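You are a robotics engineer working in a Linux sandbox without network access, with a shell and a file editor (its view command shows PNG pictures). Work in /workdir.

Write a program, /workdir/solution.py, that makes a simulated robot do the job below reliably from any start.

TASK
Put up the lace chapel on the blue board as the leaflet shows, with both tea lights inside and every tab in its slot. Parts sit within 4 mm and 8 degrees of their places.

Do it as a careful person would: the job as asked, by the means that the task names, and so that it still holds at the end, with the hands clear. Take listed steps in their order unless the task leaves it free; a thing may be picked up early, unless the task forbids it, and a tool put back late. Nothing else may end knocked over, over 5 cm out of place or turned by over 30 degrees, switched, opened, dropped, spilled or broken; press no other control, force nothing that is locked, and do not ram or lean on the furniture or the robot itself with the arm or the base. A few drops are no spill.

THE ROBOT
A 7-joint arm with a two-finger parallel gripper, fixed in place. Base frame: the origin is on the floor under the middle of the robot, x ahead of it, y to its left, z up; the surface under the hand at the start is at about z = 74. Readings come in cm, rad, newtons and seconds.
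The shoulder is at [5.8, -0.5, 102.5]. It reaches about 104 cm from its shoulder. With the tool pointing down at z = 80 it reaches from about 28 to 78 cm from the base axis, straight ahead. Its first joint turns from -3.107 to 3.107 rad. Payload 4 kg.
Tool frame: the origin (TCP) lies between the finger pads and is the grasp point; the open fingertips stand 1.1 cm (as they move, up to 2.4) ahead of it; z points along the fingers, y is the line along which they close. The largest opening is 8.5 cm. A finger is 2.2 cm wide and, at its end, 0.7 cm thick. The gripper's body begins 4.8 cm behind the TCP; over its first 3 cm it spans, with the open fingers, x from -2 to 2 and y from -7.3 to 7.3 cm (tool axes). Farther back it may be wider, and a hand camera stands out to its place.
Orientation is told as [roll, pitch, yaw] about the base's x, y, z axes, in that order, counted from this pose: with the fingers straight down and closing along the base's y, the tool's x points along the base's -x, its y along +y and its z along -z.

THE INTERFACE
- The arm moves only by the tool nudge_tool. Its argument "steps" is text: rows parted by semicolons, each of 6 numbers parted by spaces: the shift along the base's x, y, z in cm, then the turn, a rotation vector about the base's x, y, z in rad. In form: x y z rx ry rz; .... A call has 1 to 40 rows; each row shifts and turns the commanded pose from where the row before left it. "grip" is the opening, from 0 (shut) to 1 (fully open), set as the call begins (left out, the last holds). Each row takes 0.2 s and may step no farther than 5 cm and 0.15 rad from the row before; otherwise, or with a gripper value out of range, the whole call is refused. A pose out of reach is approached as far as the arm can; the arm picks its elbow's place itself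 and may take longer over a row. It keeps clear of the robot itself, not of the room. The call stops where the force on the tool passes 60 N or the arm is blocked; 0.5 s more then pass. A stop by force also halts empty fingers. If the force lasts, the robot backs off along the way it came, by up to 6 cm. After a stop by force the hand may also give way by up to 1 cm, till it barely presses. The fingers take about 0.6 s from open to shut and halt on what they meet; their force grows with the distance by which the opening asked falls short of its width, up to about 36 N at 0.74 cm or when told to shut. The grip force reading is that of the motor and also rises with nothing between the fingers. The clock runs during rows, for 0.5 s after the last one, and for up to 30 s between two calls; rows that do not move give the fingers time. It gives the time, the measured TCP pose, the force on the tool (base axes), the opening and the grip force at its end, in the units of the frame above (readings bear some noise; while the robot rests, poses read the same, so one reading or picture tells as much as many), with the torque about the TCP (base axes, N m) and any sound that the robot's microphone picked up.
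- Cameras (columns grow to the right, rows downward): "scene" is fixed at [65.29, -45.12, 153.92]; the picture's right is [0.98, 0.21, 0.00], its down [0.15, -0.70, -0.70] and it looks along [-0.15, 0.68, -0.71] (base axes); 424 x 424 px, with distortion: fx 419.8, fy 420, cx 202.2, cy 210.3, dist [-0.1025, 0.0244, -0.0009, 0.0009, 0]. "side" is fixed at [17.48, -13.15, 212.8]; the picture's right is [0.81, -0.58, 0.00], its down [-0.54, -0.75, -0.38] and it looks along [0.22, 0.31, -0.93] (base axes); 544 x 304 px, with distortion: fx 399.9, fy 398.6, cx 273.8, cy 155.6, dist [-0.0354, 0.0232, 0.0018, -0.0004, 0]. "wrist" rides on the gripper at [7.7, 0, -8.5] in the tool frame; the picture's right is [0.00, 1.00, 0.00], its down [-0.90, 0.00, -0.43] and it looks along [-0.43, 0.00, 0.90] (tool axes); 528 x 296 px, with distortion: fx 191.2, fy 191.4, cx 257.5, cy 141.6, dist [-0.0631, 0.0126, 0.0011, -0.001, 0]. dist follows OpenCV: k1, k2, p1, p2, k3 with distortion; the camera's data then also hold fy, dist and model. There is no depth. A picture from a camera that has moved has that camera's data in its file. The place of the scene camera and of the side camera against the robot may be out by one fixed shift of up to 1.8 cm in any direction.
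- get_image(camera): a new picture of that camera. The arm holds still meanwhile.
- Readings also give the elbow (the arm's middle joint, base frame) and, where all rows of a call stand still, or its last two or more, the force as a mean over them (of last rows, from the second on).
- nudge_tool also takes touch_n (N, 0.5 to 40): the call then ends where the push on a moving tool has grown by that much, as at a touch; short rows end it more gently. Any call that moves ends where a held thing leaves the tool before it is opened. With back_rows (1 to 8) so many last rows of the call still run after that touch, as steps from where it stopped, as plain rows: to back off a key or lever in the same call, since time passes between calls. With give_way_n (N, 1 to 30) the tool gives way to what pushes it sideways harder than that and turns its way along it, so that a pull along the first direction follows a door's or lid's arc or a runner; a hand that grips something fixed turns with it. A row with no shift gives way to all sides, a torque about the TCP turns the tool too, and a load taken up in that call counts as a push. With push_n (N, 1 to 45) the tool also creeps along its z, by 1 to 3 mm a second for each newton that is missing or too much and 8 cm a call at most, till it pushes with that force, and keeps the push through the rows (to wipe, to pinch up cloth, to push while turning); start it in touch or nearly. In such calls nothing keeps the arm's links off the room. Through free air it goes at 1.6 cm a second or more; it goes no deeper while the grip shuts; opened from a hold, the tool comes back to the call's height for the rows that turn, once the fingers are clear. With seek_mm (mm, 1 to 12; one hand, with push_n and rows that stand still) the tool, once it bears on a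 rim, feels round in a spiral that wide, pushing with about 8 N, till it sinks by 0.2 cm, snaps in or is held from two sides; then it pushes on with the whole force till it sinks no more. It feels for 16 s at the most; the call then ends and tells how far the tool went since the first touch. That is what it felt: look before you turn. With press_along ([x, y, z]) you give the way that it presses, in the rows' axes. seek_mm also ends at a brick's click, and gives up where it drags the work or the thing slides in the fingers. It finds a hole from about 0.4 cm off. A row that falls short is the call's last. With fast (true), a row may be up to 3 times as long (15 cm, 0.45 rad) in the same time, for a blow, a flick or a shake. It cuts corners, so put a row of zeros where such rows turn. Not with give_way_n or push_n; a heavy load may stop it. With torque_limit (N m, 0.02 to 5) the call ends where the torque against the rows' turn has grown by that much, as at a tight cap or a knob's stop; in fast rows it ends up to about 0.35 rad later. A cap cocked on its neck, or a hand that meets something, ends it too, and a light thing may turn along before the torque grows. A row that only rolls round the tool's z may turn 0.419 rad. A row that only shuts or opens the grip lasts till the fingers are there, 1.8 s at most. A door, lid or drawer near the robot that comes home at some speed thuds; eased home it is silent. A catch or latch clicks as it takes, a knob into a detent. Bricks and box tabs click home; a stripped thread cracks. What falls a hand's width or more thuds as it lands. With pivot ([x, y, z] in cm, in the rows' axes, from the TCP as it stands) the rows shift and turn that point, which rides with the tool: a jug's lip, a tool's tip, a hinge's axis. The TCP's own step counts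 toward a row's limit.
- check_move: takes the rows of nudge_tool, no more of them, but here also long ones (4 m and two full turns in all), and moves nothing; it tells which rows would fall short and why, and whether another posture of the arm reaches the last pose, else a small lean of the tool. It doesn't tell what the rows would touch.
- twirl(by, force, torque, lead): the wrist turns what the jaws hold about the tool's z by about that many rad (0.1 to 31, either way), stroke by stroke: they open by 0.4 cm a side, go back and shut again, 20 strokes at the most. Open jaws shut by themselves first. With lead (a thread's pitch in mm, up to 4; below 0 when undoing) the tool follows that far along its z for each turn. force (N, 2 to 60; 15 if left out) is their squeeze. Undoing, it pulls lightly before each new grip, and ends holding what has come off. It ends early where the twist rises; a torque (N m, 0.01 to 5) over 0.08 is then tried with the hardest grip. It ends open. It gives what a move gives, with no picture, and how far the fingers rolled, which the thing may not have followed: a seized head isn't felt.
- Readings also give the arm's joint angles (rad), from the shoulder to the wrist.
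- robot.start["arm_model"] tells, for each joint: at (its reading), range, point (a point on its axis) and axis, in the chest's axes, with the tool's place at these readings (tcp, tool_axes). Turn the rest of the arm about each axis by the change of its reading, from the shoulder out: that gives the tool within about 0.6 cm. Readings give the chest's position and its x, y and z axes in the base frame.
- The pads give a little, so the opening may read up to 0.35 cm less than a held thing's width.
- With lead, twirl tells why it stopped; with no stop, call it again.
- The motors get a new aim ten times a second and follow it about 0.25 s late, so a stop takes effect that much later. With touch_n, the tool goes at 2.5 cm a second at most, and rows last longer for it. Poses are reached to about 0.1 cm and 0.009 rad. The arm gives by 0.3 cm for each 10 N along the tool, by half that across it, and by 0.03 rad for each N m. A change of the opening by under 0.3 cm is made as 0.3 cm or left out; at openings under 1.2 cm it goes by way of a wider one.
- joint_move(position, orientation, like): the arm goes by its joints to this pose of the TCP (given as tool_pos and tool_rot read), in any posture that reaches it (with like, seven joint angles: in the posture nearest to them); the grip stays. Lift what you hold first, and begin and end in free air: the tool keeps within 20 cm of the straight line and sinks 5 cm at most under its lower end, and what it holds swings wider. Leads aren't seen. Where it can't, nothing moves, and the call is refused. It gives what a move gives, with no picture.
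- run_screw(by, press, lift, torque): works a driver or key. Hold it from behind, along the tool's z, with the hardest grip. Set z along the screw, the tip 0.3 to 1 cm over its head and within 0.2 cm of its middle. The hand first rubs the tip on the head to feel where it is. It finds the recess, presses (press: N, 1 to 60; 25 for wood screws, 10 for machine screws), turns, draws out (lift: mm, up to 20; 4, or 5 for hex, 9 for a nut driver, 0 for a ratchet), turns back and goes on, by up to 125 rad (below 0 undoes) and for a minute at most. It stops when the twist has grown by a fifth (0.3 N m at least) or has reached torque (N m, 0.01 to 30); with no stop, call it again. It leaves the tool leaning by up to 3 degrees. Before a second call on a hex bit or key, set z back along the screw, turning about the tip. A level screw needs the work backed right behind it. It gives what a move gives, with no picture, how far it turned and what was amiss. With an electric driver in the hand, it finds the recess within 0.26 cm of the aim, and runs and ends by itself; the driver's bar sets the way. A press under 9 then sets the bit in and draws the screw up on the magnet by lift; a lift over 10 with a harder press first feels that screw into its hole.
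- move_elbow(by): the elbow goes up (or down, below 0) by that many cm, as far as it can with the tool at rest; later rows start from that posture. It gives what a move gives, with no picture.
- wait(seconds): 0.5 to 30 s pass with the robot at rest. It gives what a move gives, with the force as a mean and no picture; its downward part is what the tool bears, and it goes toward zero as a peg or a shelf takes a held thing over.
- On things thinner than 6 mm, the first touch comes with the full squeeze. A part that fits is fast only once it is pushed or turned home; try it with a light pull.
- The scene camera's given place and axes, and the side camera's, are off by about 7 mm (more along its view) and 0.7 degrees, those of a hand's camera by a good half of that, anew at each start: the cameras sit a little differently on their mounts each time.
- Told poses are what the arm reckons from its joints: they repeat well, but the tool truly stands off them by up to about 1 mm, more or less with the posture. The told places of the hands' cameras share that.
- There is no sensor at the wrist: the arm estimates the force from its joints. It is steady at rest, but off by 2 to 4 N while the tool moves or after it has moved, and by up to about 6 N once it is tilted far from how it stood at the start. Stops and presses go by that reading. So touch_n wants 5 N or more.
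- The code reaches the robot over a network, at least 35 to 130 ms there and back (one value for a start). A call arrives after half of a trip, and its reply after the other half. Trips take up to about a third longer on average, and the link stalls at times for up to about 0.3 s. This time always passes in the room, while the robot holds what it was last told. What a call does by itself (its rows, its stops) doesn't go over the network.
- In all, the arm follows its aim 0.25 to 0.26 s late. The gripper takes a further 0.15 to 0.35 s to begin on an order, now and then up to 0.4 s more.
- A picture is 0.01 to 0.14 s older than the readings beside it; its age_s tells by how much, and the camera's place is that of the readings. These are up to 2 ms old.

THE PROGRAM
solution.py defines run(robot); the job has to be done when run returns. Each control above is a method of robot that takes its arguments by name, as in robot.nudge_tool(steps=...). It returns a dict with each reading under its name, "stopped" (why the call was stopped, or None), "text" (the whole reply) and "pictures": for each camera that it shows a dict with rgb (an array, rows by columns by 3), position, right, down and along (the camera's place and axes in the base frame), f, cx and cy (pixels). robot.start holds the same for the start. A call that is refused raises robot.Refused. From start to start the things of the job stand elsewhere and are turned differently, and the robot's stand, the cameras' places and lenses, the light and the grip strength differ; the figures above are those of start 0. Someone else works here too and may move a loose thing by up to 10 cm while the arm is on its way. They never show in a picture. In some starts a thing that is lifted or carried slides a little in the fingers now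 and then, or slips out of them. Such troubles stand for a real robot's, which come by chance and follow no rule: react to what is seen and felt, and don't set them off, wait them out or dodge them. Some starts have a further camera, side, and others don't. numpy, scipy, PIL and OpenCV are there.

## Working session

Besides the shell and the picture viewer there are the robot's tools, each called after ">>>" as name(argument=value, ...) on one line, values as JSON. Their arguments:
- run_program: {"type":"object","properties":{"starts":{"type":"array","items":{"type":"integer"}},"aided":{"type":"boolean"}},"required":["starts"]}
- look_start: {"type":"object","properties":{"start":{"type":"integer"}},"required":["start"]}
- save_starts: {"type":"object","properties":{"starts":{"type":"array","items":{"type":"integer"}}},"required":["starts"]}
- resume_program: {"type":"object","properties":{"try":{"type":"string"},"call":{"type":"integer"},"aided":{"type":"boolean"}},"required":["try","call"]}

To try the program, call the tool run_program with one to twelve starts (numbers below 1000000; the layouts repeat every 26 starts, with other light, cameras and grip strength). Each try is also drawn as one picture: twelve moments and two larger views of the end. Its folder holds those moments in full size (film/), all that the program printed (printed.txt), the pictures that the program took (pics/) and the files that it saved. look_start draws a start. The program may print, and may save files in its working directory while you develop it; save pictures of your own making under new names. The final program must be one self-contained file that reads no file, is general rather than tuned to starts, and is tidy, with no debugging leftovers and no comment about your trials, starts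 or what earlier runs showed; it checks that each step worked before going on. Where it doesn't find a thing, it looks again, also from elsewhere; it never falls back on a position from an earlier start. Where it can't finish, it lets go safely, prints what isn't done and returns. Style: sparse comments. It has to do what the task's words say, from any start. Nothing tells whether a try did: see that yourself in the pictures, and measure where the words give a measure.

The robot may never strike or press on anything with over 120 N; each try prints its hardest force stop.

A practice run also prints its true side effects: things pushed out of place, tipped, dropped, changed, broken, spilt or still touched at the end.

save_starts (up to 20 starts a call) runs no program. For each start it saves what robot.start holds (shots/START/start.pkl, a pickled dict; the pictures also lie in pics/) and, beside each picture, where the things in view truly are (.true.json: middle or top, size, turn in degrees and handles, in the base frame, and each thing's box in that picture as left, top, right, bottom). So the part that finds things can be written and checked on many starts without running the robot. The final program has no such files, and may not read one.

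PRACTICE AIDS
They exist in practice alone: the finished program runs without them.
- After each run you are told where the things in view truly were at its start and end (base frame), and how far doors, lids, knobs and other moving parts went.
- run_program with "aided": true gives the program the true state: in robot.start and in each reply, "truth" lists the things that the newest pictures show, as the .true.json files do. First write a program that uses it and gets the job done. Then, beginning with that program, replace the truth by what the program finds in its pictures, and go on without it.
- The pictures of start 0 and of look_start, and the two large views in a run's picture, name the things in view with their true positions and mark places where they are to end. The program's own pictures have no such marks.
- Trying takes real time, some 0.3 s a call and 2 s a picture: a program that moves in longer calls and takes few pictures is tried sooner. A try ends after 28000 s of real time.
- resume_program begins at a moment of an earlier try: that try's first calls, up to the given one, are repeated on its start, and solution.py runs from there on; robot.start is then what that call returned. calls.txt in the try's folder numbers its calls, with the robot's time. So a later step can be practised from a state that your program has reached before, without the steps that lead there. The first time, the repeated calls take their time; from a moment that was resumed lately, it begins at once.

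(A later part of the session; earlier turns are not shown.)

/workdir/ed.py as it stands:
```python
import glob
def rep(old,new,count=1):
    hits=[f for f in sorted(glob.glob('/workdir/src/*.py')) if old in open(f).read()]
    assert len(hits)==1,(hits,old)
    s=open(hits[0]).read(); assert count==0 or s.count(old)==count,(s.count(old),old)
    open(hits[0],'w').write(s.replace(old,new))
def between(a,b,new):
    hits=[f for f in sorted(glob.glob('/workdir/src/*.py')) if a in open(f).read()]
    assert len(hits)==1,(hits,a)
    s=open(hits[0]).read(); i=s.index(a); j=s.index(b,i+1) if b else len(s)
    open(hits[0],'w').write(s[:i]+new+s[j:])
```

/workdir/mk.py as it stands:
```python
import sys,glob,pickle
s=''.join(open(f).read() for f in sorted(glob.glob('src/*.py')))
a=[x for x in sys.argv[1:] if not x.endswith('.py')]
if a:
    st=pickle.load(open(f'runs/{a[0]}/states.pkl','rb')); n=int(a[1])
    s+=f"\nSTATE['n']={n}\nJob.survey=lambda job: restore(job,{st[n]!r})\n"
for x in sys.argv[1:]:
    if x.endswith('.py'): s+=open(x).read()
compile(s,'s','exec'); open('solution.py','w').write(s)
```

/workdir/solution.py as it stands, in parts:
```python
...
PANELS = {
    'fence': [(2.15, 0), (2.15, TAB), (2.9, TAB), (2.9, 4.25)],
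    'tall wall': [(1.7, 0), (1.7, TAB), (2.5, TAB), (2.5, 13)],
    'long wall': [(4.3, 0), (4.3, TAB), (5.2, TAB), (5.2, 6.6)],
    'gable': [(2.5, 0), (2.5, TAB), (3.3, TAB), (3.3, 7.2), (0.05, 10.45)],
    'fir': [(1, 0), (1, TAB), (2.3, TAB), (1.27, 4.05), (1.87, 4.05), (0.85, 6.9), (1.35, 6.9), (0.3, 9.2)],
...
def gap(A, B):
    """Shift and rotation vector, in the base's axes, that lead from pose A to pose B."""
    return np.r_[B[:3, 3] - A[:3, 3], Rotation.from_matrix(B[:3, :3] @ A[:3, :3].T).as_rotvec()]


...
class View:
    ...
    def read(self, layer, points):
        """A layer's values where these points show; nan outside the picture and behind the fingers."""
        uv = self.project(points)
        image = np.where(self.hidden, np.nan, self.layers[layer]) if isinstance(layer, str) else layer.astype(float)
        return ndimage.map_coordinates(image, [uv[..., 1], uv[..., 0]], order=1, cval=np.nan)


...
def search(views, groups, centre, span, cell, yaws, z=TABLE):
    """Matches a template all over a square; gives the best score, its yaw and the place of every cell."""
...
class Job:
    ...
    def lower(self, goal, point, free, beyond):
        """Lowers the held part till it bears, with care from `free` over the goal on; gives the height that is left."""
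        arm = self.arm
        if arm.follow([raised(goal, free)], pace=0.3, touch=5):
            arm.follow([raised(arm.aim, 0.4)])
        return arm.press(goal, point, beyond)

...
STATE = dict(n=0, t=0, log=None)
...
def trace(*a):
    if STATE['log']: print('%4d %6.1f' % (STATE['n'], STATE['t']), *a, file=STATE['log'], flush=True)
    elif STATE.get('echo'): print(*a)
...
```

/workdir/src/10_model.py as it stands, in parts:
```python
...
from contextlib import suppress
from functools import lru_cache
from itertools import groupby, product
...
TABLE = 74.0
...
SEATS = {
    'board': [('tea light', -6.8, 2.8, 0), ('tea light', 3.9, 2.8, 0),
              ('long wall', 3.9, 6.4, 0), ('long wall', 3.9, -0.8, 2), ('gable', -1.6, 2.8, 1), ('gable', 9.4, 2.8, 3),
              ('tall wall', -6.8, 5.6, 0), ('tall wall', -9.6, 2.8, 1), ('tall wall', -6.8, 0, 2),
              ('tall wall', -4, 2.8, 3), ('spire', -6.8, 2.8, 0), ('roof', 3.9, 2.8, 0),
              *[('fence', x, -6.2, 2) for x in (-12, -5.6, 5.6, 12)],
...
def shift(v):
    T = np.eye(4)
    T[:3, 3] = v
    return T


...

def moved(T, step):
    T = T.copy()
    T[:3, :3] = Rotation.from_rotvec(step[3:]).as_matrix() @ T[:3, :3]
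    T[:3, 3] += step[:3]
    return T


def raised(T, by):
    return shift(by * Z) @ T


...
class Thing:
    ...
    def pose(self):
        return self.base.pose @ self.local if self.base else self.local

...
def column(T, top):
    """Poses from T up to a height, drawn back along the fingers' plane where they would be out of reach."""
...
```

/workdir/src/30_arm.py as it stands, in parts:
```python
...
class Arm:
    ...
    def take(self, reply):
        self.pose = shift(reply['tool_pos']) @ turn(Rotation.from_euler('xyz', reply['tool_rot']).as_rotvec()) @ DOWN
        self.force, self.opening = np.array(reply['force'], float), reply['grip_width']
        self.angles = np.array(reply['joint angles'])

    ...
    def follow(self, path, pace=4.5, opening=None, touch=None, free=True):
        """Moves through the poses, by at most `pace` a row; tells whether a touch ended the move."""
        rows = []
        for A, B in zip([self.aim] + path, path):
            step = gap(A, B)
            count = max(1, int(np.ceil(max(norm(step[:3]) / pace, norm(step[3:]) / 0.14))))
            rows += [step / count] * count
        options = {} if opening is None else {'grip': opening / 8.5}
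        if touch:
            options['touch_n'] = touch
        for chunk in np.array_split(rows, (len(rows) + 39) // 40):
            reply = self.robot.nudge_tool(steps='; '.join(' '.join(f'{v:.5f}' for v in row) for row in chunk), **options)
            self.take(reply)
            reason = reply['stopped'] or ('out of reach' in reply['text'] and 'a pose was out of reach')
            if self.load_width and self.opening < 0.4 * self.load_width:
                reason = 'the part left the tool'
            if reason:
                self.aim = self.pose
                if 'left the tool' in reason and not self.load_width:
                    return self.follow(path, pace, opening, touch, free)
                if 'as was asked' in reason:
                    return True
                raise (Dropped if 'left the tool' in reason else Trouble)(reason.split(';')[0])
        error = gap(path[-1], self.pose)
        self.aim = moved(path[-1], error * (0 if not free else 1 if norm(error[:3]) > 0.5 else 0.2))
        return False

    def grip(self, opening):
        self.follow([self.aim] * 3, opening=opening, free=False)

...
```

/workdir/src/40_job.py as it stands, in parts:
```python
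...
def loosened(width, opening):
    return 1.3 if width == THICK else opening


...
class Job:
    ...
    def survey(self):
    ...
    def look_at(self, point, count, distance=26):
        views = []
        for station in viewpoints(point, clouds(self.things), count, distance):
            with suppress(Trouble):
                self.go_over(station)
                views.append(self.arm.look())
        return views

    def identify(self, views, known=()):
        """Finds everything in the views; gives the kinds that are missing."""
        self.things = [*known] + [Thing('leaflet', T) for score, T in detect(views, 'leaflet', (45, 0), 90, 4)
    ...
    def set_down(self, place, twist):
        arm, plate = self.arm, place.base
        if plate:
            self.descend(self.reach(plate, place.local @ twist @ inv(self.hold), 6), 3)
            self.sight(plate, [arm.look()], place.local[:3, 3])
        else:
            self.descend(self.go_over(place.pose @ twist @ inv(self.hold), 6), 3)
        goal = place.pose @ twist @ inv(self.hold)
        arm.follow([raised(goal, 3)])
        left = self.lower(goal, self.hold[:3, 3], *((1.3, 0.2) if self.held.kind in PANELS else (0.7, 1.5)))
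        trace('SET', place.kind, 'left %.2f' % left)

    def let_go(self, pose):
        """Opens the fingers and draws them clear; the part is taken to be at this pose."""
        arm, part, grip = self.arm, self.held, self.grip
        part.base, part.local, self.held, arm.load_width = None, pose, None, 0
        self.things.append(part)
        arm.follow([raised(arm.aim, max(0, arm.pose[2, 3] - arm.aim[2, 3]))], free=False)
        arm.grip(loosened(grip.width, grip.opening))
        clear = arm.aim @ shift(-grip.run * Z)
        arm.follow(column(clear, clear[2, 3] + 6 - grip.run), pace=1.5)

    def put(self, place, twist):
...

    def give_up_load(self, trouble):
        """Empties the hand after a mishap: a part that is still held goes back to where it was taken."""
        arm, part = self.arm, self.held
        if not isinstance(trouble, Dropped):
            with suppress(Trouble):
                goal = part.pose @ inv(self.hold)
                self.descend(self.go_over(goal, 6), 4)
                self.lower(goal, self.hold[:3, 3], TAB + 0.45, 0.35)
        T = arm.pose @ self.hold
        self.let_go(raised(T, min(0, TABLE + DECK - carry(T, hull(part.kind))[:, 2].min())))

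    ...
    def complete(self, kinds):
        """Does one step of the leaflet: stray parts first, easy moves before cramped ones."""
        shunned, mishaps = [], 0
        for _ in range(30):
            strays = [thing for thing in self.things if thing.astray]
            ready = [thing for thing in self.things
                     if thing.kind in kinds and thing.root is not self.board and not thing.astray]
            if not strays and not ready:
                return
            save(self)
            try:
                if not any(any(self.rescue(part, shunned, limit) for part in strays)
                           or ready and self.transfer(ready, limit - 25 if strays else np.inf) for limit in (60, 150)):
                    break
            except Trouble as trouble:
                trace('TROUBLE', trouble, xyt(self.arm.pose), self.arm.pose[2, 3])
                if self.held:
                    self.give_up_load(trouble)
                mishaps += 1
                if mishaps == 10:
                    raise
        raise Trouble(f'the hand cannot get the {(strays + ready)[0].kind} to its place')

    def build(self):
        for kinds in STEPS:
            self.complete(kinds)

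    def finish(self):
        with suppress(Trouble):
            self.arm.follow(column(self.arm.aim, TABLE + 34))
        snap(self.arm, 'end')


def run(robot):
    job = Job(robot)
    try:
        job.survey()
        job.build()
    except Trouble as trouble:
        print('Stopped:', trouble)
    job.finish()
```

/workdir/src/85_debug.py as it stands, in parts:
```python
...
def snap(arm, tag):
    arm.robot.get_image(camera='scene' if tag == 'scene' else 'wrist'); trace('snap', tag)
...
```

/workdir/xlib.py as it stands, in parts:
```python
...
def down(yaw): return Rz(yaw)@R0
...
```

```bash
cd /workdir && cp -r src src_bak4 && cat > e5.py <<'E'
from ed import *
between("""        for chunk in np.array_split(rows, (len(rows) + 39) // 40):""","""            if self.load_width and self.opening < 0.4""",
"""        for chunk in np.array_split(rows, (len(rows) + 39) // 40):
            steps = '; '.join(' '.join(f'{v:.5f}' for v in row) for row in chunk)
            reply = self.robot.nudge_tool(steps=steps, **options)
            self.take(reply)
            self.aim, reason = reduce(moved, chunk, self.aim), reply['stopped']
            if 'out of reach' in reply['text'] and distance(self.aim, self.pose) > (2.5 if free and not touch else 0.3):
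                reason = reason or 'a pose was out of reach'
""")
rep("from functools import lru_cache","from functools import lru_cache, reduce")
rep('''def moved(T, step):''','''def distance(A, B):
    return norm(B[:3, 3] - A[:3, 3])


def moved(T, step):''')
rep("""        arm.follow([raised(arm.aim, max(0, arm.pose[2, 3] - arm.aim[2, 3]))], free=False)
        arm.grip(loosened(grip.width, grip.opening))
        clear = arm.aim @ shift(-grip.run * Z)
        arm.follow(column(clear, clear[2, 3] + 6 - grip.run), pace=1.5)
""","""        with suppress(Trouble):
            arm.follow([raised(arm.aim, max(0, arm.pose[2, 3] - arm.aim[2, 3]))], free=False)
        with suppress(Trouble):
            arm.grip(loosened(grip.width, grip.opening))
            clear = arm.aim @ shift(-grip.run * Z)
            arm.follow(column(clear, clear[2, 3] + 6 - grip.run), pace=1.5)
""")
between("""    def finish(self):""",None,'''    def finish(self):
        """Empties the hand, takes it clear and tells what is not done."""
        with suppress(Trouble, self.arm.robot.Refused):
            if self.held:
                self.give_up_load(False)
            self.arm.follow(column(self.arm.aim, TABLE + 34))
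        snap(self.arm, 'end')
        done = [thing.kind for thing in self.things if thing.root is self.board and not thing.astray]
        left = Counter(kind for kind, *_ in SEATS['board']) - Counter(done)
        print('Not in place: ' + ', '.join(f'{n} x {kind}' for kind, n in left.items()) if left else 'The chapel is up.')


def run(robot):
    job = Job(robot)
    try:
        job.survey()
        job.build()
    except (Trouble, robot.Refused) as trouble:
        print('Stopped:', trouble)
    job.finish()
''')
rep("def give_up_load(self, trouble):","def give_up_load(self, dropped):")
rep("if not isinstance(trouble, Dropped):","if not dropped:")
rep("self.give_up_load(trouble)","self.give_up_load(isinstance(trouble, Dropped))")
E
python3 e5.py; grep -n "distance\b" src/*.py | grep -v "^src/10_model.py.*def distance" | cut -c1-170; grep -n "norm(gap([^)]*)\[:3\])\|norm(gap(.*\[:3\])" src/*.py | cut -c1-190
```

```text
src/10_model.py:285:    """The hand's distance, up to 4, from the nearest of the points at each pose."""
src/10_model.py:311:    """Joint angles with the elbow up, and the distance from shoulder to wrist, for one pose or many."""
src/30_arm.py:46:            if 'out of reach' in reply['text'] and distance(self.aim, self.pose) > (2.5 if free and not touch else 0.3):
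src/40_job.py:273:def viewpoints(point, obstacles, count, distance=26):
src/40_job.py:279:    poses = (np.array([shift(point + distance * way) for way in ways])[:, None] @ hands).reshape(-1, 4, 4)
src/40_job.py:405:    def look_at(self, point, count, distance=26):
src/40_job.py:407:        for station in viewpoints(point, clouds(self.things), count, distance):
src/40_job.py:659:        for distance, stations in zip((26, 31, 23, 28, 34), OVERVIEWS * 3):
src/40_job.py:660:            views = views[-8:] + self.look_at(centre, 8, distance) or self.look_round(stations)
src/10_model.py:358:    count = int(max(norm(gap(A, B)[:3]) / 3, abs(end - start).max() / 0.11)) + 2
src/40_job.py:517:            if norm(gap(goal, thing.pose @ local)[:3]) < 1.5:
src/40_job.py:518:                if norm(gap(hover, self.arm.aim)[:3]) > 1:
src/40_job.py:533:        if norm(gap(goal, down[-1])[:3]) > 1 or root is part and not seen:
src/40_job.py:542:        blocked = arm.follow(way[1:], touch=8) and norm(gap(way[-1], arm.pose)[:3]) > 0.3
src/40_job.py:710:            if not arm.follow(stroke[:1], touch=6) or norm(gap(stroke[0], arm.pose)[:3]) < 0.3:
```

```bash
cd /workdir && cat > e5.py <<'E'
from ed import *
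rep("def distance(A, B):","def away(A, B):")
rep("distance(self.aim, self.pose)","away(self.aim, self.pose)")
rep("norm(gap(A, B)[:3])","away(A, B)")
rep("norm(gap(goal, thing.pose @ local)[:3])","away(goal, thing.pose @ local)")
rep("norm(gap(hover, self.arm.aim)[:3])","away(hover, self.arm.aim)")
rep("norm(gap(goal, down[-1])[:3])","away(goal, down[-1])")
rep("norm(gap(way[-1], arm.pose)[:3])","away(way[-1], arm.pose)")
rep("norm(gap(stroke[0], arm.pose)[:3])","away(stroke[0], arm.pose)")
rep("""        left = self.lower(goal, self.hold[:3, 3], *((1.3, 0.2) if self.held.kind in PANELS else (0.7, 1.5)))
        trace('SET', place.kind, 'left %.2f' % left)""","""        self.lower(goal, self.hold[:3, 3], *((1.3, 0.2) if self.held.kind in PANELS else (0.7, 1.5)))
        trace('SET', place.kind, 'left %.2f' % (arm.pose[2, 3] - goal[2, 3]))""")
E
python3 e5.py
cat > fin.py <<'E'
import glob,re,ast,sys
s=''.join(open(f).read() for f in sorted(glob.glob('src/[1-4]*.py')))
out=[l for l in s.split('\n') if not re.match(r'\s*(if .*: )?(trace|snap|save|hook|keep)\(',l)]
s='\n'.join(out).rstrip()+'\n'
tree=ast.parse(s)
names=[n.id for n in ast.walk(tree) if isinstance(n,ast.Name) and isinstance(n.ctx,ast.Load)]+[n.attr for n in ast.walk(tree) if isinstance(n,ast.Attribute)]
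for n in ast.walk(tree):
    if isinstance(n,(ast.FunctionDef,ast.ClassDef)) and n.name not in names and n.name not in('run','__init__'): print('unused def',n.name)
    if isinstance(n,ast.alias) and (n.asname or n.name) not in names: print('unused import',n.name)
    if isinstance(n,ast.FunctionDef):
        used={m.id for m in ast.walk(n) if isinstance(m,ast.Name) and isinstance(m.ctx,ast.Load)}
        for m in ast.walk(n):
            k=m.id if isinstance(m,ast.Name) and isinstance(m.ctx,ast.Store) else m.arg if isinstance(m,ast.arg) else None
            if k and k not in used and k not in('_','self'): print('unused',k,'in',n.name)
for i,l in enumerate(s.split('\n')):
    if len(l)>120: print('long',i+1,len(l),l.strip()[:60])
    if re.search(r'\b(xyt|trace|snap|hook|STATE)\b',l): print('debug',i+1,l)
open(sys.argv[1] if len(sys.argv)>1 else 'solution.py','w').write(s); print(len(out),'lines')
E
python3 fin.py /tmp/final.py; python3 mk.py x/slip.py
```

```text
unused score in search
unused score in search
unused room in go_over
unused score in inspect
long 49 121 'wide rack': [(kind, 3.8 * (i - 3), 0, 1) for i, kind in enu
long 333 121 return np.max([span - 72.3, 25.5 - span, 20 * (abs(q[4]) - 1
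long 355 124 """Poses between two others, evenly spaced in the joints; `w
long 420 123 (y * gain + p1 * (rr + 2 * y * y) + 2 * p2 * x * y) * lens.g
long 1135 121 place = Thing('deck', turn(side * PI / 2 * Z) @ shift([out -
long 1249 124 clear = (clearance(options, 3.55, points) > 1) & ((options @
long 1284 121 path = low_way([start] + swing(start, goal, self.arm.angles[
long 1480 121 if not -0.15 - 0.25 * (part.kind not in (*PANELS, 'roof')) <
long 1585 121 if not thing.base and thing.kind in (*PLATES, 'roof', 'spire
long 1696 121 print('Not in place: ' + ', '.join(f'{n} x {kind}' for kind,
1707 lines
```

>>> run_program(starts=[124,125,126,127,128,129,130,131,132,133,134,135], aided=true)

```text
start 124: the program ran to its end; ended at 2128 s after 1138 calls; force stops 0; side effects: none; picture: runs/024_start124/film.png
truly, at the start (base frame, cm): blue slotted board middle [50.1, 25.9, 75.1], turned 43.0 degrees; lace fence middle [27.7, 27.3, 76.8], turned -40.0 degrees; lace fence middle [30.1, 30.2, 76.8], turned -40.0 degrees; lace fence middle [32.6, 33.1, 76.8], turned -40.0 degrees; lace fence middle [35.0, 36.0, 76.8], turned -40.0 degrees; tall lace wall middle [37.6, 39.0, 81.1], turned -40.0 degrees; tall lace wall middle [40.0, 41.9, 81.1], turned -40.0 degrees; tall lace wall middle [42.5, 44.8, 81.1], turned -40.0 degrees; tall lace wall middle [44.9, 47.7, 81.1], turned -40.0 degrees; lace fir middle [56.1, -5.2, 79.2], turned -52.0 degrees; lace fir middle [59.0, -2.9, 79.2], turned -52.0 degrees; lace fir middle [62.0, -0.5, 79.2], turned -52.0 degrees; long lace wall middle [65.0, 1.8, 77.9], turned -52.0 degrees; long lace wall middle [68.0, 4.2, 77.9], turned -52.0 degrees; lace gable middle [71.0, 6.5, 79.9], turned -52.0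 degrees; lace gable middle [74.0, 8.9, 79.9], turned -52.0 degrees
truly, at the end (base frame, cm): blue slotted board middle [50.0, 26.1, 75.1], turned 43.0 degrees; lace fence middle [63.0, 29.8, 76.8], turned 43.0 degrees; lace fence middle [50.2, 17.8, 76.8], turned -137.0 degrees; lace fence middle [58.3, 25.4, 76.8], turned -137.0 degrees; lace fence middle [45.5, 13.3, 76.8], turned -137.0 degrees; tall lace wall middle [45.0, 21.6, 81.1], turned -137.0 degrees; tall lace wall middle [41.2, 21.6, 81.1], turned -47.0 degrees; tall lace wall middle [45.1, 25.3, 81.1], turned 134.0 degrees; tall lace wall middle [41.3, 25.5, 81.1], turned -137.0 degrees; lace fir middle [56.0, 39.3, 79.2], turned 43.0 degrees; lace fir middle [60.2, 34.9, 79.2], turned 43.0 degrees; lace fir middle [37.1, 20.1, 79.2], turned -137.0 degrees; long lace wall middle [53.4, 28.1, 77.9], turned 43.0 degrees; long lace wall middle [48.5, 33.4, 77.9], turned 43.0 degrees; lace gable middle [54.9, 34.6, 79.9], turned -47.0 degrees; lace gable middle [46.9, 27.0, 79.9], turned -47.0 degrees
The chapel is up.

start 125: the program ran to its end; ended at 1029 s after 637 calls; force stops 0; side effects: none; picture: runs/024_start125/film.png
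truly, at the start (base frame, cm): blue slotted board middle [55.2, 20.6, 75.1], turned -120.0 degrees; lace fence middle [27.0, 32.7, 76.8], turned -53.0 degrees; lace fence middle [30.1, 35.0, 76.8], turned -53.0 degrees; lace fence middle [33.1, 37.3, 76.8], turned -53.0 degrees; lace fence middle [36.1, 39.6, 76.8], turned -53.0 degrees; tall lace wall middle [39.3, 42.0, 81.1], turned -53.0 degrees; tall lace wall middle [42.3, 44.3, 81.1], turned -53.0 degrees; tall lace wall middle [45.3, 46.6, 81.1], turned -53.0 degrees; tall lace wall middle [48.3, 48.9, 81.1], turned -53.0 degrees; lace fir middle [61.0, -10.0, 79.2], turned -35.0 degrees; lace fir middle [63.2, -6.9, 79.2], turned -35.0 degrees; lace fir middle [65.3, -3.7, 79.2], turned -35.0 degrees; long lace wall middle [67.5, -0.6, 77.9], turned -35.0 degrees; long lace wall middle [69.7, 2.5, 77.9], turned -35.0 degrees; lace gable middle [71.8, 5.6, 79.9], turned -35.0 degrees; lace gable middle [74.0, 8.8, 79.9], turned -35.0 degrees
truly, at the end (base frame, cm): blue slotted board middle [55.1, 20.5, 75.1], turned -121.0 degrees; lace fence middle [55.9, 34.1, 76.8], turned -121.0 degrees; lace fence middle [52.6, 28.5, 76.8], turned 60.0 degrees; lace fence middle [43.7, 13.4, 76.8], turned -121.0 degrees; lace fence middle [46.9, 18.9, 76.8], turned -121.0 degrees; tall lace wall middle [58.6, 26.3, 81.1], turned -120.0 degrees; tall lace wall middle [62.3, 27.3, 81.1], turned 150.0 degrees; tall lace wall middle [63.2, 23.6, 81.1], turned -121.0 degrees; tall lace wall middle [59.5, 22.6, 81.1], turned -31.0 degrees; lace fir middle [53.0, 6.2, 79.2], turned 59.0 degrees; lace fir middle [47.8, 9.2, 79.2], turned 59.0 degrees; lace fir middle [65.8, 29.8, 79.2], turned 59.0 degrees; long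 lace wall middle [52.4, 17.6, 77.9], turned 59.0 degrees; long lace wall middle [58.6, 13.9, 77.9], turned 59.0 degrees; lace gable middle [52.7, 11.0, 79.9], turned -31.0 degrees; lace gable middle [58.4, 20.5, 79.9], turned -31.0 degrees
The chapel is up.

start 126: the program ran to its end; ended at 55 s after 31 calls; force stops 0; side effects: none; picture: runs/024_start126/film.png
truly, at the start (base frame, cm): blue slotted board middle [47.7, -15.0, 75.1], turned -80.0 degrees; lace fence middle [31.9, 9.0, 76.8], turned -90.0 degrees; lace fence middle [35.7, 9.0, 76.8], turned -90.0 degrees; lace fence middle [39.5, 9.0, 76.8], turned -90.0 degrees; lace fence middle [43.3, 9.0, 76.8], turned -90.0 degrees; tall lace wall middle [47.2, 9.0, 81.1], turned -90.0 degrees; tall lace wall middle [51.0, 9.0, 81.1], turned -90.0 degrees; tall lace wall middle [54.8, 9.0, 81.1], turned -90.0 degrees; tall lace wall middle [58.6, 9.0, 81.1], turned -90.0 degrees; lace fir middle [35.9, -42.9, 79.2], turned -92.0 degrees; lace fir middle [39.7, -43.0, 79.2], turned -92.0 degrees; lace fir middle [43.5, -43.1, 79.2], turned -92.0 degrees; long lace wall middle [47.3, -43.3, 77.9], turned -92.0 degrees; long lace wall middle [51.1, -43.4, 77.9], turned -92.0 degrees; lace gable middle [54.9, -43.5, 79.9], turned -92.0 degrees; lace gable middle [58.7, -43.7, 79.9], turned -92.0 degrees
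truly, at the end (base frame, cm): blue slotted board middle [47.7, -15.0, 75.1], turned -80.0 degrees; lace fence middle [31.9, 9.0, 76.8], turned -90.0 degrees; lace fence middle [35.7, 9.0, 76.8], turned -90.0 degrees; lace fence middle [39.5, 9.0, 76.8], turned -90.0 degrees; lace fence middle [43.3, 9.0, 76.8], turned -90.0 degrees; tall lace wall middle [47.2, 9.0, 81.1], turned -90.0 degrees; tall lace wall middle [51.0, 9.0, 81.1], turned -90.0 degrees; tall lace wall middle [54.8, 9.0, 81.1], turned -90.0 degrees; tall lace wall middle [58.6, 9.0, 81.1], turned -90.0 degrees; lace fir middle [35.9, -42.9, 79.2], turned -92.0 degrees; lace fir middle [39.7, -43.0, 79.2], turned -92.0 degrees; lace fir middle [43.5, -43.1, 79.2], turned -92.0 degrees; long lace wall middle [47.3, -43.3, 77.9], turned -92.0 degrees; long lace wall middle [51.1, -43.4, 77.9], turned -92.0 degrees; lace gable middle [54.9, -43.5, 79.9], turned -92.0 degrees; lace gable middle [58.7, -43.7, 79.9], turned -92.0 degrees
Stopped: not found: board, wide rack, tea light
Not in place: 2 x tea light, 2 x long wall, 2 x gable, 4 x tall wall, 1 x spire, 1 x roof, 4 x fence, 3 x fir

start 127: the program ran to its end; ended at 1707 s after 990 calls; force stops 0; side effects: none; picture: runs/024_start127/film.png
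truly, at the start (base frame, cm): blue slotted board middle [45.0, 36.4, 75.1], turned -154.0 degrees; lace fence middle [19.7, 39.5, 76.8], turned -45.0 degrees; lace fence middle [22.4, 42.2, 76.8], turned -45.0 degrees; lace fence middle [25.1, 44.9, 76.8], turned -45.0 degrees; lace fence middle [27.8, 47.6, 76.8], turned -45.0 degrees; tall lace wall middle [30.6, 50.4, 81.1], turned -45.0 degrees; tall lace wall middle [33.3, 53.1, 81.1], turned -45.0 degrees; tall lace wall middle [35.9, 55.7, 81.1], turned -45.0 degrees; tall lace wall middle [38.6, 58.4, 81.1], turned -45.0 degrees; lace fir middle [56.4, 7.2, 79.2], turned -44.0 degrees; lace fir middle [59.1, 9.9, 79.2], turned -44.0 degrees; lace fir middle [61.8, 12.6, 79.2], turned -44.0 degrees; long lace wall middle [64.4, 15.3, 77.9], turned -44.0 degrees; long lace wall middle [67.1, 18.0, 77.9], turned -44.0 degrees; lace gable middle [69.7, 20.7, 79.9], turned -44.0 degrees; lace gable middle [72.4, 23.4, 79.9], turned -44.0 degrees
truly, at the end (base frame, cm): blue slotted board middle [43.5, 38.7, 75.1], turned -148.0 degrees; lace fence middle [35.6, 41.0, 76.8], turned 32.0 degrees; lace fence middle [30.1, 37.6, 76.8], turned -148.0 degrees; lace fence middle [50.5, 50.3, 76.8], turned -148.0 degrees; lace fence middle [45.1, 46.9, 76.8], turned -148.0 degrees; tall lace wall middle [48.4, 38.5, 81.1], turned -58.0 degrees; tall lace wall middle [49.3, 42.3, 81.1], turned -148.0 degrees; tall lace wall middle [52.3, 37.4, 81.1], turned -148.0 degrees; tall lace wall middle [53.2, 41.4, 81.1], turned -58.0 degrees; lace fir middle [35.1, 26.9, 79.2], turned 32.0 degrees; lace fir middle [57.3, 41.9, 79.2], turned 32.0 degrees; lace fir middle [31.9, 32.0, 79.2], turned 32.0 degrees; long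 lace wall middle [39.8, 37.3, 77.9], turned 32.0 degrees; long lace wall middle [43.6, 31.2, 77.9], turned 32.0 degrees; lace gable middle [37.1, 31.4, 79.9], turned 122.0 degrees; lace gable middle [46.3, 37.1, 79.9], turned 122.0 degrees
The chapel is up.

start 128: the program ran to its end; ended at 1299 s after 757 calls; force stops 0; side effects: none; picture: runs/024_start128/film.png
truly, at the start (base frame, cm): blue slotted board middle [46.0, -10.3, 75.1], turned -6.0 degrees; lace fence middle [28.1, 10.5, 76.8], turned -95.0 degrees; lace fence middle [31.9, 10.2, 76.8], turned -95.0 degrees; lace fence middle [35.7, 9.9, 76.8], turned -95.0 degrees; lace fence middle [39.5, 9.6, 76.8], turned -95.0 degrees; tall lace wall middle [43.4, 9.3, 81.1], turned -95.0 degrees; tall lace wall middle [47.2, 9.0, 81.1], turned -95.0 degrees; tall lace wall middle [51.0, 8.7, 81.1], turned -95.0 degrees; tall lace wall middle [54.8, 8.4, 81.1], turned -95.0 degrees; lace fir middle [42.2, -36.1, 79.2], turned -98.0 degrees; lace fir middle [46.0, -36.6, 79.2], turned -98.0 degrees; lace fir middle [49.8, -37.2, 79.2], turned -98.0 degrees; long lace wall middle [53.5, -37.7, 77.9], turned -98.0 degrees; long lace wall middle [57.3, -38.2, 77.9], turned -98.0 degrees; lace gable middle [61.0, -38.8, 79.9], turned -98.0 degrees; lace gable middle [64.8, -39.3, 79.9], turned -98.0 degrees
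truly, at the end (base frame, cm): blue slotted board middle [46.0, -10.4, 75.1], turned -6.0 degrees; lace fence middle [39.9, -16.0, 76.8], turned 174.0 degrees; lace fence middle [50.9, -17.1, 76.8], turned 174.0 degrees; lace fence middle [33.5, -15.3, 76.8], turned 174.0 degrees; lace fence middle [57.4, -17.8, 76.8], turned 174.0 degrees; tall lace wall middle [42.2, -7.2, 81.1], turned 84.0 degrees; tall lace wall middle [39.2, -9.6, 81.1], turned 174.0 degrees; tall lace wall middle [36.9, -6.6, 81.1], turned 84.0 degrees; tall lace wall middle [39.8, -4.2, 81.1], turned 174.0 degrees; lace fir middle [33.2, -4.5, 79.2], turned 174.0 degrees; lace fir middle [59.9, -6.3, 79.2], turned -6.0 degrees; lace fir middle [59.2, -12.3, 79.2], turned 174.0 degrees; long lace wall middle [49.8, -11.6, 77.9], turned -6.0 degrees; long lace wall middle [50.5, -4.4, 77.9], turned -6.0 degrees; lace gable middle [55.7, -8.5, 79.9], turned -96.0 degrees; lace gable middle [44.7, -7.4, 79.9], turned 84.0 degrees
The chapel is up.

start 129: the program ran to its end; ended at 2176 s after 1125 calls; force stops 0; side effects: none; picture: runs/024_start129/film.png
truly, at the start (base frame, cm): blue slotted board middle [60.0, 23.2, 75.1], turned -125.0 degrees; lace fence middle [35.1, 29.7, 76.8], turned -45.0 degrees; lace fence middle [37.8, 32.4, 76.8], turned -45.0 degrees; lace fence middle [40.5, 35.0, 76.8], turned -45.0 degrees; lace fence middle [43.2, 37.7, 76.8], turned -45.0 degrees; tall lace wall middle [46.0, 40.5, 81.1], turned -45.0 degrees; tall lace wall middle [48.7, 43.2, 81.1], turned -45.0 degrees; tall lace wall middle [51.4, 45.8, 81.1], turned -45.0 degrees; tall lace wall middle [54.1, 48.5, 81.1], turned -45.0 degrees; lace fir middle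 [67.2, -6.2, 79.2], turned -44.0 degrees; lace fir middle [69.8, -3.4, 79.2], turned -44.0 degrees; lace fir middle [72.5, -0.7, 79.2], turned -44.0 degrees; long lace wall middle [75.1, 2.1, 77.9], turned -44.0 degrees; long lace wall middle [77.7, 4.8, 77.9], turned -44.0 degrees; lace gable middle [80.4, 7.5, 79.9], turned -44.0 degrees; lace gable middle [83.0, 10.3, 79.9], turned -44.0 degrees
truly, at the end (base frame, cm): blue slotted board middle [59.8, 23.0, 75.1], turned -125.0 degrees; lace fence middle [58.0, 31.1, 76.8], turned -125.0 degrees; lace fence middle [61.7, 36.4, 76.8], turned 55.0 degrees; lace fence middle [51.5, 22.0, 76.8], turned -125.0 degrees; lace fence middle [47.8, 16.8, 76.8], turned 55.0 degrees; tall lace wall middle [68.3, 25.5, 81.1], turned 55.0 degrees; tall lace wall middle [64.5, 24.8, 81.1], turned 145.0 degrees; tall lace wall middle [63.9, 28.5, 81.2], turned -125.0 degrees; tall lace wall middle [67.6, 29.3, 81.1], turned 144.0 degrees; lace fir middle [71.2, 31.4, 79.2], turned -125.0 degrees; lace fir middle [51.5, 13.7, 75.9], turned 45.0 degrees; lace fir middle [56.6, 8.9, 79.2], turned 55.0 degrees; long lace wall middle [62.7, 16.2, 77.9], turned 55.0 degrees; long lace wall middle [57.0, 20.2, 77.9], turned 55.0 degrees; lace gable middle [63.0, 22.7, 79.9], turned -35.0 degrees; lace gable middle [56.7, 13.7, 79.9], turned 145.0 degrees
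GAVE UP the fingers did not get the fir
Not in place: 1 x fir

start 130: the program ran to its end; ended at 1338 s after 843 calls; force stops 0; side effects: none; picture: runs/024_start130/film.png
truly, at the start (base frame, cm): blue slotted board middle [55.3, 22.1, 75.1], turned -136.0 degrees; lace fence middle [28.5, 31.1, 76.8], turned -41.0 degrees; lace fence middle [31.0, 34.0, 76.8], turned -41.0 degrees; lace fence middle [33.4, 36.9, 76.8], turned -41.0 degrees; lace fence middle [35.9, 39.7, 76.8], turned -41.0 degrees; tall lace wall middle [38.5, 42.7, 81.1], turned -41.0 degrees; tall lace wall middle [41.0, 45.5, 81.1], turned -41.0 degrees; tall lace wall middle [43.5, 48.4, 81.1], turned -41.0 degrees; tall lace wall middle [46.0, 51.3, 81.1], turned -41.0 degrees; lace fir middle [69.6, -2.6, 79.2], turned -20.0 degrees; lace fir middle [70.9, 1.0, 79.2], turned -20.0 degrees; lace fir middle [72.2, 4.5, 79.2], turned -20.0 degrees; long lace wall middle [73.5, 8.1, 77.9], turned -20.0 degrees; long lace wall middle [74.7, 11.7, 77.9], turned -20.0 degrees; lace gable middle [76.0, 15.3, 79.9], turned -20.0 degrees; lace gable middle [77.3, 18.9, 79.9], turned -20.0 degrees
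truly, at the end (base frame, cm): blue slotted board middle [55.4, 22.1, 75.1], turned -136.0 degrees; lace fence middle [59.7, 34.9, 76.8], turned -136.0 degrees; lace fence middle [42.4, 18.3, 76.8], turned -136.0 degrees; lace fence middle [47.1, 22.7, 76.8], turned -136.0 degrees; lace fence middle [55.1, 30.5, 76.8], turned -136.0 degrees; tall lace wall middle [60.3, 23.1, 81.1], turned 134.0 degrees; tall lace wall middle [60.3, 26.8, 81.1], turned -136.0 degrees; tall lace wall middle [64.1, 26.8, 81.1], turned 134.0 degrees; tall lace wall middle [64.1, 22.9, 81.1], turned -136.0 degrees; lace fir middle [49.6, 8.9, 79.2], turned 44.0 degrees; lace fir middle [68.1, 28.2, 79.2], turned 44.0 degrees; lace fir middle [45.4, 13.1, 79.2], turned 44.0 degrees; long lace wall middle [57.1, 14.9, 77.9], turned 44.0 degrees; long lace wall middle [52.0, 20.0, 77.9], turned 44.0 degrees; lace gable middle [50.6, 13.6, 79.9], turned -46.0 degrees; lace gable middle [58.5, 21.3, 79.9], turned -46.0 degrees
The chapel is up.

start 131: the program did not end by itself; ended at 981 s after 589 calls; force stops 0; side effects: none; picture: runs/024_start131/film.png
truly, at the start (base frame, cm): blue slotted board middle [48.0, -20.2, 75.1], turned -105.0 degrees; lace fence middle [35.5, 3.4, 76.8], turned -90.0 degrees; lace fence middle [39.3, 3.4, 76.8], turned -90.0 degrees; lace fence middle [43.1, 3.4, 76.8], turned -90.0 degrees; lace fence middle [46.9, 3.4, 76.8], turned -90.0 degrees; tall lace wall middle [50.8, 3.4, 81.1], turned -90.0 degrees; tall lace wall middle [54.6, 3.5, 81.1], turned -90.0 degrees; tall lace wall middle [58.4, 3.5, 81.1], turned -90.0 degrees; tall lace wall middle [62.2, 3.5, 81.1], turned -90.0 degrees; lace fir middle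 [28.3, -48.5, 79.2], turned -87.0 degrees; lace fir middle [32.1, -48.2, 79.2], turned -87.0 degrees; lace fir middle [35.8, -48.0, 79.2], turned -87.0 degrees; long lace wall middle [39.6, -47.8, 77.9], turned -87.0 degrees; long lace wall middle [43.4, -47.6, 77.9], turned -87.0 degrees; lace gable middle [47.2, -47.4, 79.9], turned -87.0 degrees; lace gable middle [51.0, -47.2, 79.9], turned -87.0 degrees
truly, at the end (base frame, cm): blue slotted board middle [48.0, -20.2, 75.1], turned -105.0 degrees; lace fence middle [35.2, 3.3, 76.8], turned -90.0 degrees; lace fence middle [39.0, 3.4, 76.8], turned -90.0 degrees; lace fence middle [42.8, 3.4, 76.8], turned -90.0 degrees; lace fence middle [38.9, -30.3, 76.8], turned 75.0 degrees; tall lace wall middle [51.7, -16.9, 81.1], turned 165.0 degrees; tall lace wall middle [49.8, -13.6, 81.1], turned 75.0 degrees; tall lace wall middle [53.1, -11.7, 81.1], turned 166.0 degrees; tall lace wall middle [55.0, -14.9, 81.1], turned 75.0 degrees; lace fir middle [28.2, -48.5, 79.2], turned -87.0 degrees; lace fir middle [32.0, -48.3, 79.2], turned -87.0 degrees; lace fir middle [35.8, -48.0, 79.2], turned -87.0 degrees; long lace wall middle [46.2, -23.8, 77.9], turned -105.0 degrees; long lace wall middle [53.2, -25.5, 77.9], turned -105.0 degrees; lace gable middle [48.3, -29.9, 79.9], turned -15.0 degrees; lace gable middle [51.1, -19.3, 79.9], turned -15.0 degrees

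start 132: the program ran to its end; ended at 1829 s after 1126 calls; force stops 0; side effects: none; picture: runs/024_start132/film.png
truly, at the start (base frame, cm): blue slotted board middle [61.3, 10.5, 75.1], turned -123.0 degrees; lace fence middle [30.3, 21.8, 76.8], turned -45.0 degrees; lace fence middle [33.0, 24.5, 76.8], turned -45.0 degrees; lace fence middle [35.7, 27.2, 76.8], turned -45.0 degrees; lace fence middle [38.4, 29.9, 76.8], turned -45.0 degrees; tall lace wall middle [41.2, 32.7, 81.1], turned -45.0 degrees; tall lace wall middle [43.9, 35.4, 81.1], turned -45.0 degrees; tall lace wall middle [46.5, 38.1, 81.1], turned -45.0 degrees; tall lace wall middle [49.2, 40.7, 81.1], turned -45.0 degrees; lace fir middle [65.6, -16.3, 79.2], turned -50.0 degrees; lace fir middle [68.5, -13.8, 79.2], turned -50.0 degrees; lace fir middle [71.4, -11.4, 79.2], turned -50.0 degrees; long lace wall middle [74.3, -8.9, 77.9], turned -50.0 degrees; long lace wall middle [77.2, -6.5, 77.9], turned -50.0 degrees; lace gable middle [80.1, -4.0, 79.9], turned -50.0 degrees; lace gable middle [83.0, -1.6, 79.9], turned -50.0 degrees
truly, at the end (base frame, cm): blue slotted board middle [59.8, 12.1, 75.1], turned -125.0 degrees; lace fence middle [58.0, 20.3, 76.8], turned -125.0 degrees; lace fence middle [61.7, 25.6, 76.8], turned 55.0 degrees; lace fence middle [51.5, 11.1, 76.8], turned 55.0 degrees; lace fence middle [47.8, 5.9, 76.8], turned 55.0 degrees; tall lace wall middle [64.6, 13.9, 81.1], turned -35.0 degrees; tall lace wall middle [63.8, 17.6, 81.1], turned -125.0 degrees; tall lace wall middle [67.6, 18.1, 81.1], turned -35.0 degrees; tall lace wall middle [68.3, 14.5, 81.1], turned 55.0 degrees; lace fir middle [56.5, -2.0, 79.2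], turned 55.0 degrees; lace fir middle [71.2, 20.5, 79.2], turned 55.0 degrees; lace fir middle [51.6, 1.4, 79.2], turned -125.0 degrees; long lace wall middle [56.9, 9.4, 77.9], turned 55.0 degrees; long lace wall middle [62.8, 5.3, 77.9], turned 55.0 degrees; lace gable middle [56.7, 2.9, 79.9], turned -35.0 degrees; lace gable middle [63.0, 11.9, 79.9], turned -35.0 degrees
The chapel is up.

start 133: the program ran to its end; ended at 1602 s after 958 calls; force stops 0; side effects: none; picture: runs/024_start133/film.png
truly, at the start (base frame, cm): blue slotted board middle [49.2, 28.7, 75.1], turned -65.0 degrees; lace fence middle [24.2, 39.3, 76.8], turned -45.0 degrees; lace fence middle [26.9, 42.0, 76.8], turned -45.0 degrees; lace fence middle [29.6, 44.7, 76.8], turned -45.0 degrees; lace fence middle [32.3, 47.4, 76.8], turned -45.0 degrees; tall lace wall middle [35.1, 50.1, 81.1], turned -45.0 degrees; tall lace wall middle [37.8, 52.8, 81.1], turned -45.0 degrees; tall lace wall middle [40.5, 55.5, 81.1], turned -45.0 degrees; tall lace wall middle [43.2, 58.2, 81.1], turned -45.0 degrees; lace fir middle [61.8, 4.4, 79.2], turned -48.0 degrees; lace fir middle [64.6, 7.0, 79.2], turned -48.0 degrees; lace fir middle [67.4, 9.5, 79.2], turned -48.0 degrees; long lace wall middle [70.2, 12.1, 77.9], turned -48.0 degrees; long lace wall middle [73.0, 14.7, 77.9], turned -48.0 degrees; lace gable middle [75.9, 17.2, 79.9], turned -48.0 degrees; lace gable middle [78.7, 19.8, 79.9], turned -48.0 degrees
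truly, at the end (base frame, cm): blue slotted board middle [47.5, 28.3, 75.1], turned -71.0 degrees; lace fence middle [39.9, 31.6, 76.8], turned 109.0 degrees; lace fence middle [37.8, 37.7, 76.8], turned -71.0 degrees; lace fence middle [43.5, 21.0, 76.8], turned -71.0 degrees; lace fence middle [45.5, 15.0, 76.8], turned 109.0 degrees; tall lace wall middle [45.4, 34.8, 81.1], turned -72.0 degrees; tall lace wall middle [48.8, 33.2, 81.1], turned -161.0 degrees; tall lace wall middle [47.1, 38.3, 81.1], turned -161.0 degrees; tall lace wall middle [50.6, 36.5, 81.1], turned -71.0 degrees; lace fir middle [51.4, 15.4, 79.2], turned -71.0 degrees; lace fir middle [56.8, 13.8, 75.6], turned 49.0 degrees; lace fir middle [57.1, 17.3, 79.2], turned -72.0 degrees; long lace wall middle [48.0, 24.4, 77.9], turned 109.0 degrees; long lace wall middle [54.9, 26.7, 77.9], turned 109.0 degrees; lace gable middle [53.2, 20.3, 79.9], turned 19.0 degrees; lace gable middle [49.7, 30.7, 79.9], turned -161.0 degrees
GAVE UP the hand cannot get the fir to its place
Not in place: 1 x fir

start 134: the program ran to its end; ended at 1087 s after 742 calls; force stops 0; side effects: none; picture: runs/024_start134/film.png
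truly, at the start (base frame, cm): blue slotted board middle [49.7, -22.7, 75.1], turned 177.0 degrees; lace fence middle [32.1, -5.9, 76.8], turned -83.0 degrees; lace fence middle [35.9, -5.5, 76.8], turned -83.0 degrees; lace fence middle [39.7, -5.0, 76.8], turned -83.0 degrees; lace fence middle [43.4, -4.5, 76.8], turned -83.0 degrees; tall lace wall middle [47.3, -4.0, 81.1], turned -83.0 degrees; tall lace wall middle [51.1, -3.5, 81.1], turned -83.0 degrees; tall lace wall middle [54.9, -3.1, 81.1], turned -83.0 degrees; tall lace wall middle [58.6, -2.6, 81.1], turned -83.0 degrees; lace fir middle [35.6, -58.9, 79.2], turned -70.0 degrees; lace fir middle [39.2, -57.6, 79.2], turned -70.0 degrees; lace fir middle [42.7, -56.3, 79.2], turned -70.0 degrees; long lace wall middle [46.3, -55.0, 77.9], turned -70.0 degrees; long lace wall middle [49.9, -53.6, 77.9], turned -70.0 degrees; lace gable middle [53.4, -52.3, 79.9], turned -70.0 degrees; lace gable middle [57.0, -51.0, 79.9], turned -70.0 degrees
truly, at the end (base frame, cm): blue slotted board middle [49.8, -22.7, 75.1], turned 177.0 degrees; lace fence middle [55.7, -16.8, 76.8], turned -3.0 degrees; lace fence middle [38.1, -15.8, 76.8], turned -3.0 degrees; lace fence middle [44.6, -16.2, 76.8], turned -3.0 degrees; lace fence middle [62.1, -17.2, 76.8], turned -3.0 degrees; tall lace wall middle [53.7, -25.7, 81.2], turned -93.0 degrees; tall lace wall middle [56.5, -23.2, 81.2], turned -3.0 degrees; tall lace wall middle [56.3, -28.5, 81.1], turned -3.0 degrees; tall lace wall middle [59.0, -25.9, 81.1], turned -93.0 degrees; lace fir middle [62.9, -27.9, 79.2], turned -3.0 degrees; lace fir middle [36.1, -27.4, 79.2], turned -3.0 degrees; lace fir middle [36.4, -21.4, 79.2], turned -3.0 degrees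; long lace wall middle [45.6, -28.8, 77.9], turned -3.0 degrees; long lace wall middle [45.9, -21.7, 77.9], turned -3.0 degrees; lace gable middle [40.2, -24.9, 79.9], turned -93.0 degrees; lace gable middle [51.2, -25.6, 79.9], turned -93.0 degrees
The chapel is up.

start 135: the program ran to its end; ended at 1923 s after 1091 calls; force stops 0; side effects: none; picture: runs/024_start135/film.png
truly, at the start (base frame, cm): blue slotted board middle [47.4, 28.0, 75.1], turned -40.0 degrees; lace fence middle [18.6, 31.8, 76.8], turned -47.0 degrees; lace fence middle [21.4, 34.4, 76.8], turned -47.0 degrees; lace fence middle [24.2, 37.0, 76.8], turned -47.0 degrees; lace fence middle [26.9, 39.6, 76.8], turned -47.0 degrees; tall lace wall middle [29.8, 42.3, 81.1], turned -47.0 degrees; tall lace wall middle [32.6, 44.9, 81.1], turned -47.0 degrees; tall lace wall middle [35.3, 47.5, 81.1], turned -47.0 degrees; tall lace wall middle [38.1, 50.1, 81.1], turned -47.0 degrees; lace fir middle [60.0, -4.7, 79.2], turned -33.0 degrees; lace fir middle [62.1, -1.5, 79.2], turned -33.0 degrees; lace fir middle [64.2, 1.7, 79.2], turned -33.0 degrees; long lace wall middle [66.2, 4.8, 77.9], turned -33.0 degrees; long lace wall middle [68.3, 8.0, 77.9], turned -33.0 degrees; lace gable middle [70.4, 11.2, 79.9], turned -33.0 degrees; lace gable middle [72.5, 14.4, 79.9], turned -33.0 degrees
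truly, at the end (base frame, cm): blue slotted board middle [47.3, 27.9, 75.1], turned -40.0 degrees; lace fence middle [34.2, 30.9, 76.8], turned -40.0 degrees; lace fence middle [47.6, 19.6, 76.8], turned 140.0 degrees; lace fence middle [39.0, 26.8, 76.8], turned 140.0 degrees; lace fence middle [52.5, 15.5, 76.8], turned 140.0 degrees; tall lace wall middle [42.2, 32.4, 81.1], turned 140.0 degrees; tall lace wall middle [45.6, 36.5, 81.1], turned 140.0 degrees; tall lace wall middle [41.9, 36.2, 81.1], turned -130.0 degrees; tall lace wall middle [46.0, 32.7, 81.1], turned 50.0 degrees; lace fir middle [61.2, 23.5, 79.2], turned -40.0 degrees; lace fir middle [57.3, 19.0, 79.2], turned -40.0 degrees; lace fir middle [39.9, 40.0, 79.2], turned 140.0 degrees; long lace wall middle [49.8, 24.8, 77.9], turned -40.0 degrees; long lace wall middle [54.4, 30.4, 77.9], turned -40.0 degrees; lace gable middle [56.3, 24.0, 79.9], turned 50.0 degrees; lace gable middle [47.9, 31.1, 79.9], turned 50.0 degrees
The chapel is up.
```

```bash
cd /workdir; cut -c1-250 runs/024_start126/log.txt | head -30; ls runs/024_start126 runs/024_start126/pics | head -40; echo; tail -5 runs/024_start131/log.txt | cut -c1-200; cat runs/024_start131/printed.txt | tail; tail -3 runs/024_start131/calls.txt | cut -c1-200; ls runs/024_start131 | grep -v view
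```

```text
  13   24.6 board [(0.18, [15.0, 7.67, 135.22]), (0.17, [13.0, -27.0, 75.06])]
  13   24.6 narrow rack [(0.68, [37.67, -34.67, 98.55]), (0.67, [35.67, -36.67, 171.89])]
  13   24.6 wide rack [(0.58, [33.0, -17.33, 97.98]), (0.57, [32.67, -19.0, -80.97])]
  13   24.6 roof [(0.8, [54.33, 21.67, 94.54]), (0.54, [54.0, 20.33, 91.67])]
  13   24.6 spire [(0.84, [42.0, 22.17, 72.77])]
  13   24.6 tea light [(0.3, [48.17, -2.67, 0.0]), (0.3, [43.5, -3.33, -3.44]), (0.3, [45.5, -4.0, -3.44])]
  13   24.6 [('narrow rack', [37.95, -34.85, 96.92]), ('roof', [54.44, 21.54, 94.64]), ('spire', [42.09, 22.17, 73.0])]
  28   49.6 board [(0.17, [-12.0, -19.33, 171.89]), (0.17, [5.0, 3.67, 159.28])]
  28   49.6 narrow rack [(0.66, [37.33, -34.67, 100.27]), (0.61, [30.67, 9.33, 165.58])]
  28   49.6 wide rack [(0.52, [63.0, -14.67, 99.12]), (0.51, [25.33, -16.0, 13.75])]
  28   49.6 roof [(0.77, [54.0, 21.67, 91.67]), (0.52, [54.0, 20.33, 94.54])]
  28   49.6 spire [(0.81, [42.0, 22.0, 72.77])]
  28   49.6 tea light [(0.3, [43.67, -3.67, 1.15]), (0.3, [46.67, -3.0, 1.15]), (0.3, [44.67, -20.0, 1.15])]
  28   49.6 [('narrow rack', [37.43, -34.86, 101.3]), ('roof', [54.29, 21.5, 95.06]), ('spire', [41.98, 22.1, 72.7])]
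  30   54.9 snap end
runs/024_start126:
calls.pkl
calls.txt
film
film.png
log.txt
pics
printed.txt
solution.py

runs/024_start126/pics:
000_scene.json
000_scene.png
000_side.json
000_side.png
000_wrist.json
000_wrist.png
004_wrist.json
004_wrist.png
006_wrist.json
006_wrist.png
010_wrist.json
010_wrist.png
012_wrist.json
012_wrist.png
015_wrist.json
015_wrist.png
017_wrist.json
017_wrist.png
021_wrist.json
021_wrist.png
024_wrist.json
024_wrist.png
026_wrist.json
026_wrist.png
029_wrist.json
029_wrist.png
031_wrist.json
031_wrist.png
034_wrist.json

 582  971.3 go over z 92.0 room 4.0 strain -3.2
 584  974.0 go over z 92.0 room 4.0 strain -2.6
 586  977.0 go over z 92.0 room 4.0 strain -2.6
 588  981.1 sight board n 650 support 197.0 share 0.92 [  47.93  -20.11 -104.39] moved [-0.03 -0.05 -0.01]
 588  981.1 sight wide rack n 454 support 177.0 share 0.97 [ 39.65 -47.8    3.45] moved [-0.03 -0.01 -0.02]
586 977.1 s get_image
587 981.1 s nudge_tool
588 981.1 s get_image
calls.txt
cases.pkl
film
film.png
log.txt
pics
printed.txt
solution.py
states.pkl
```

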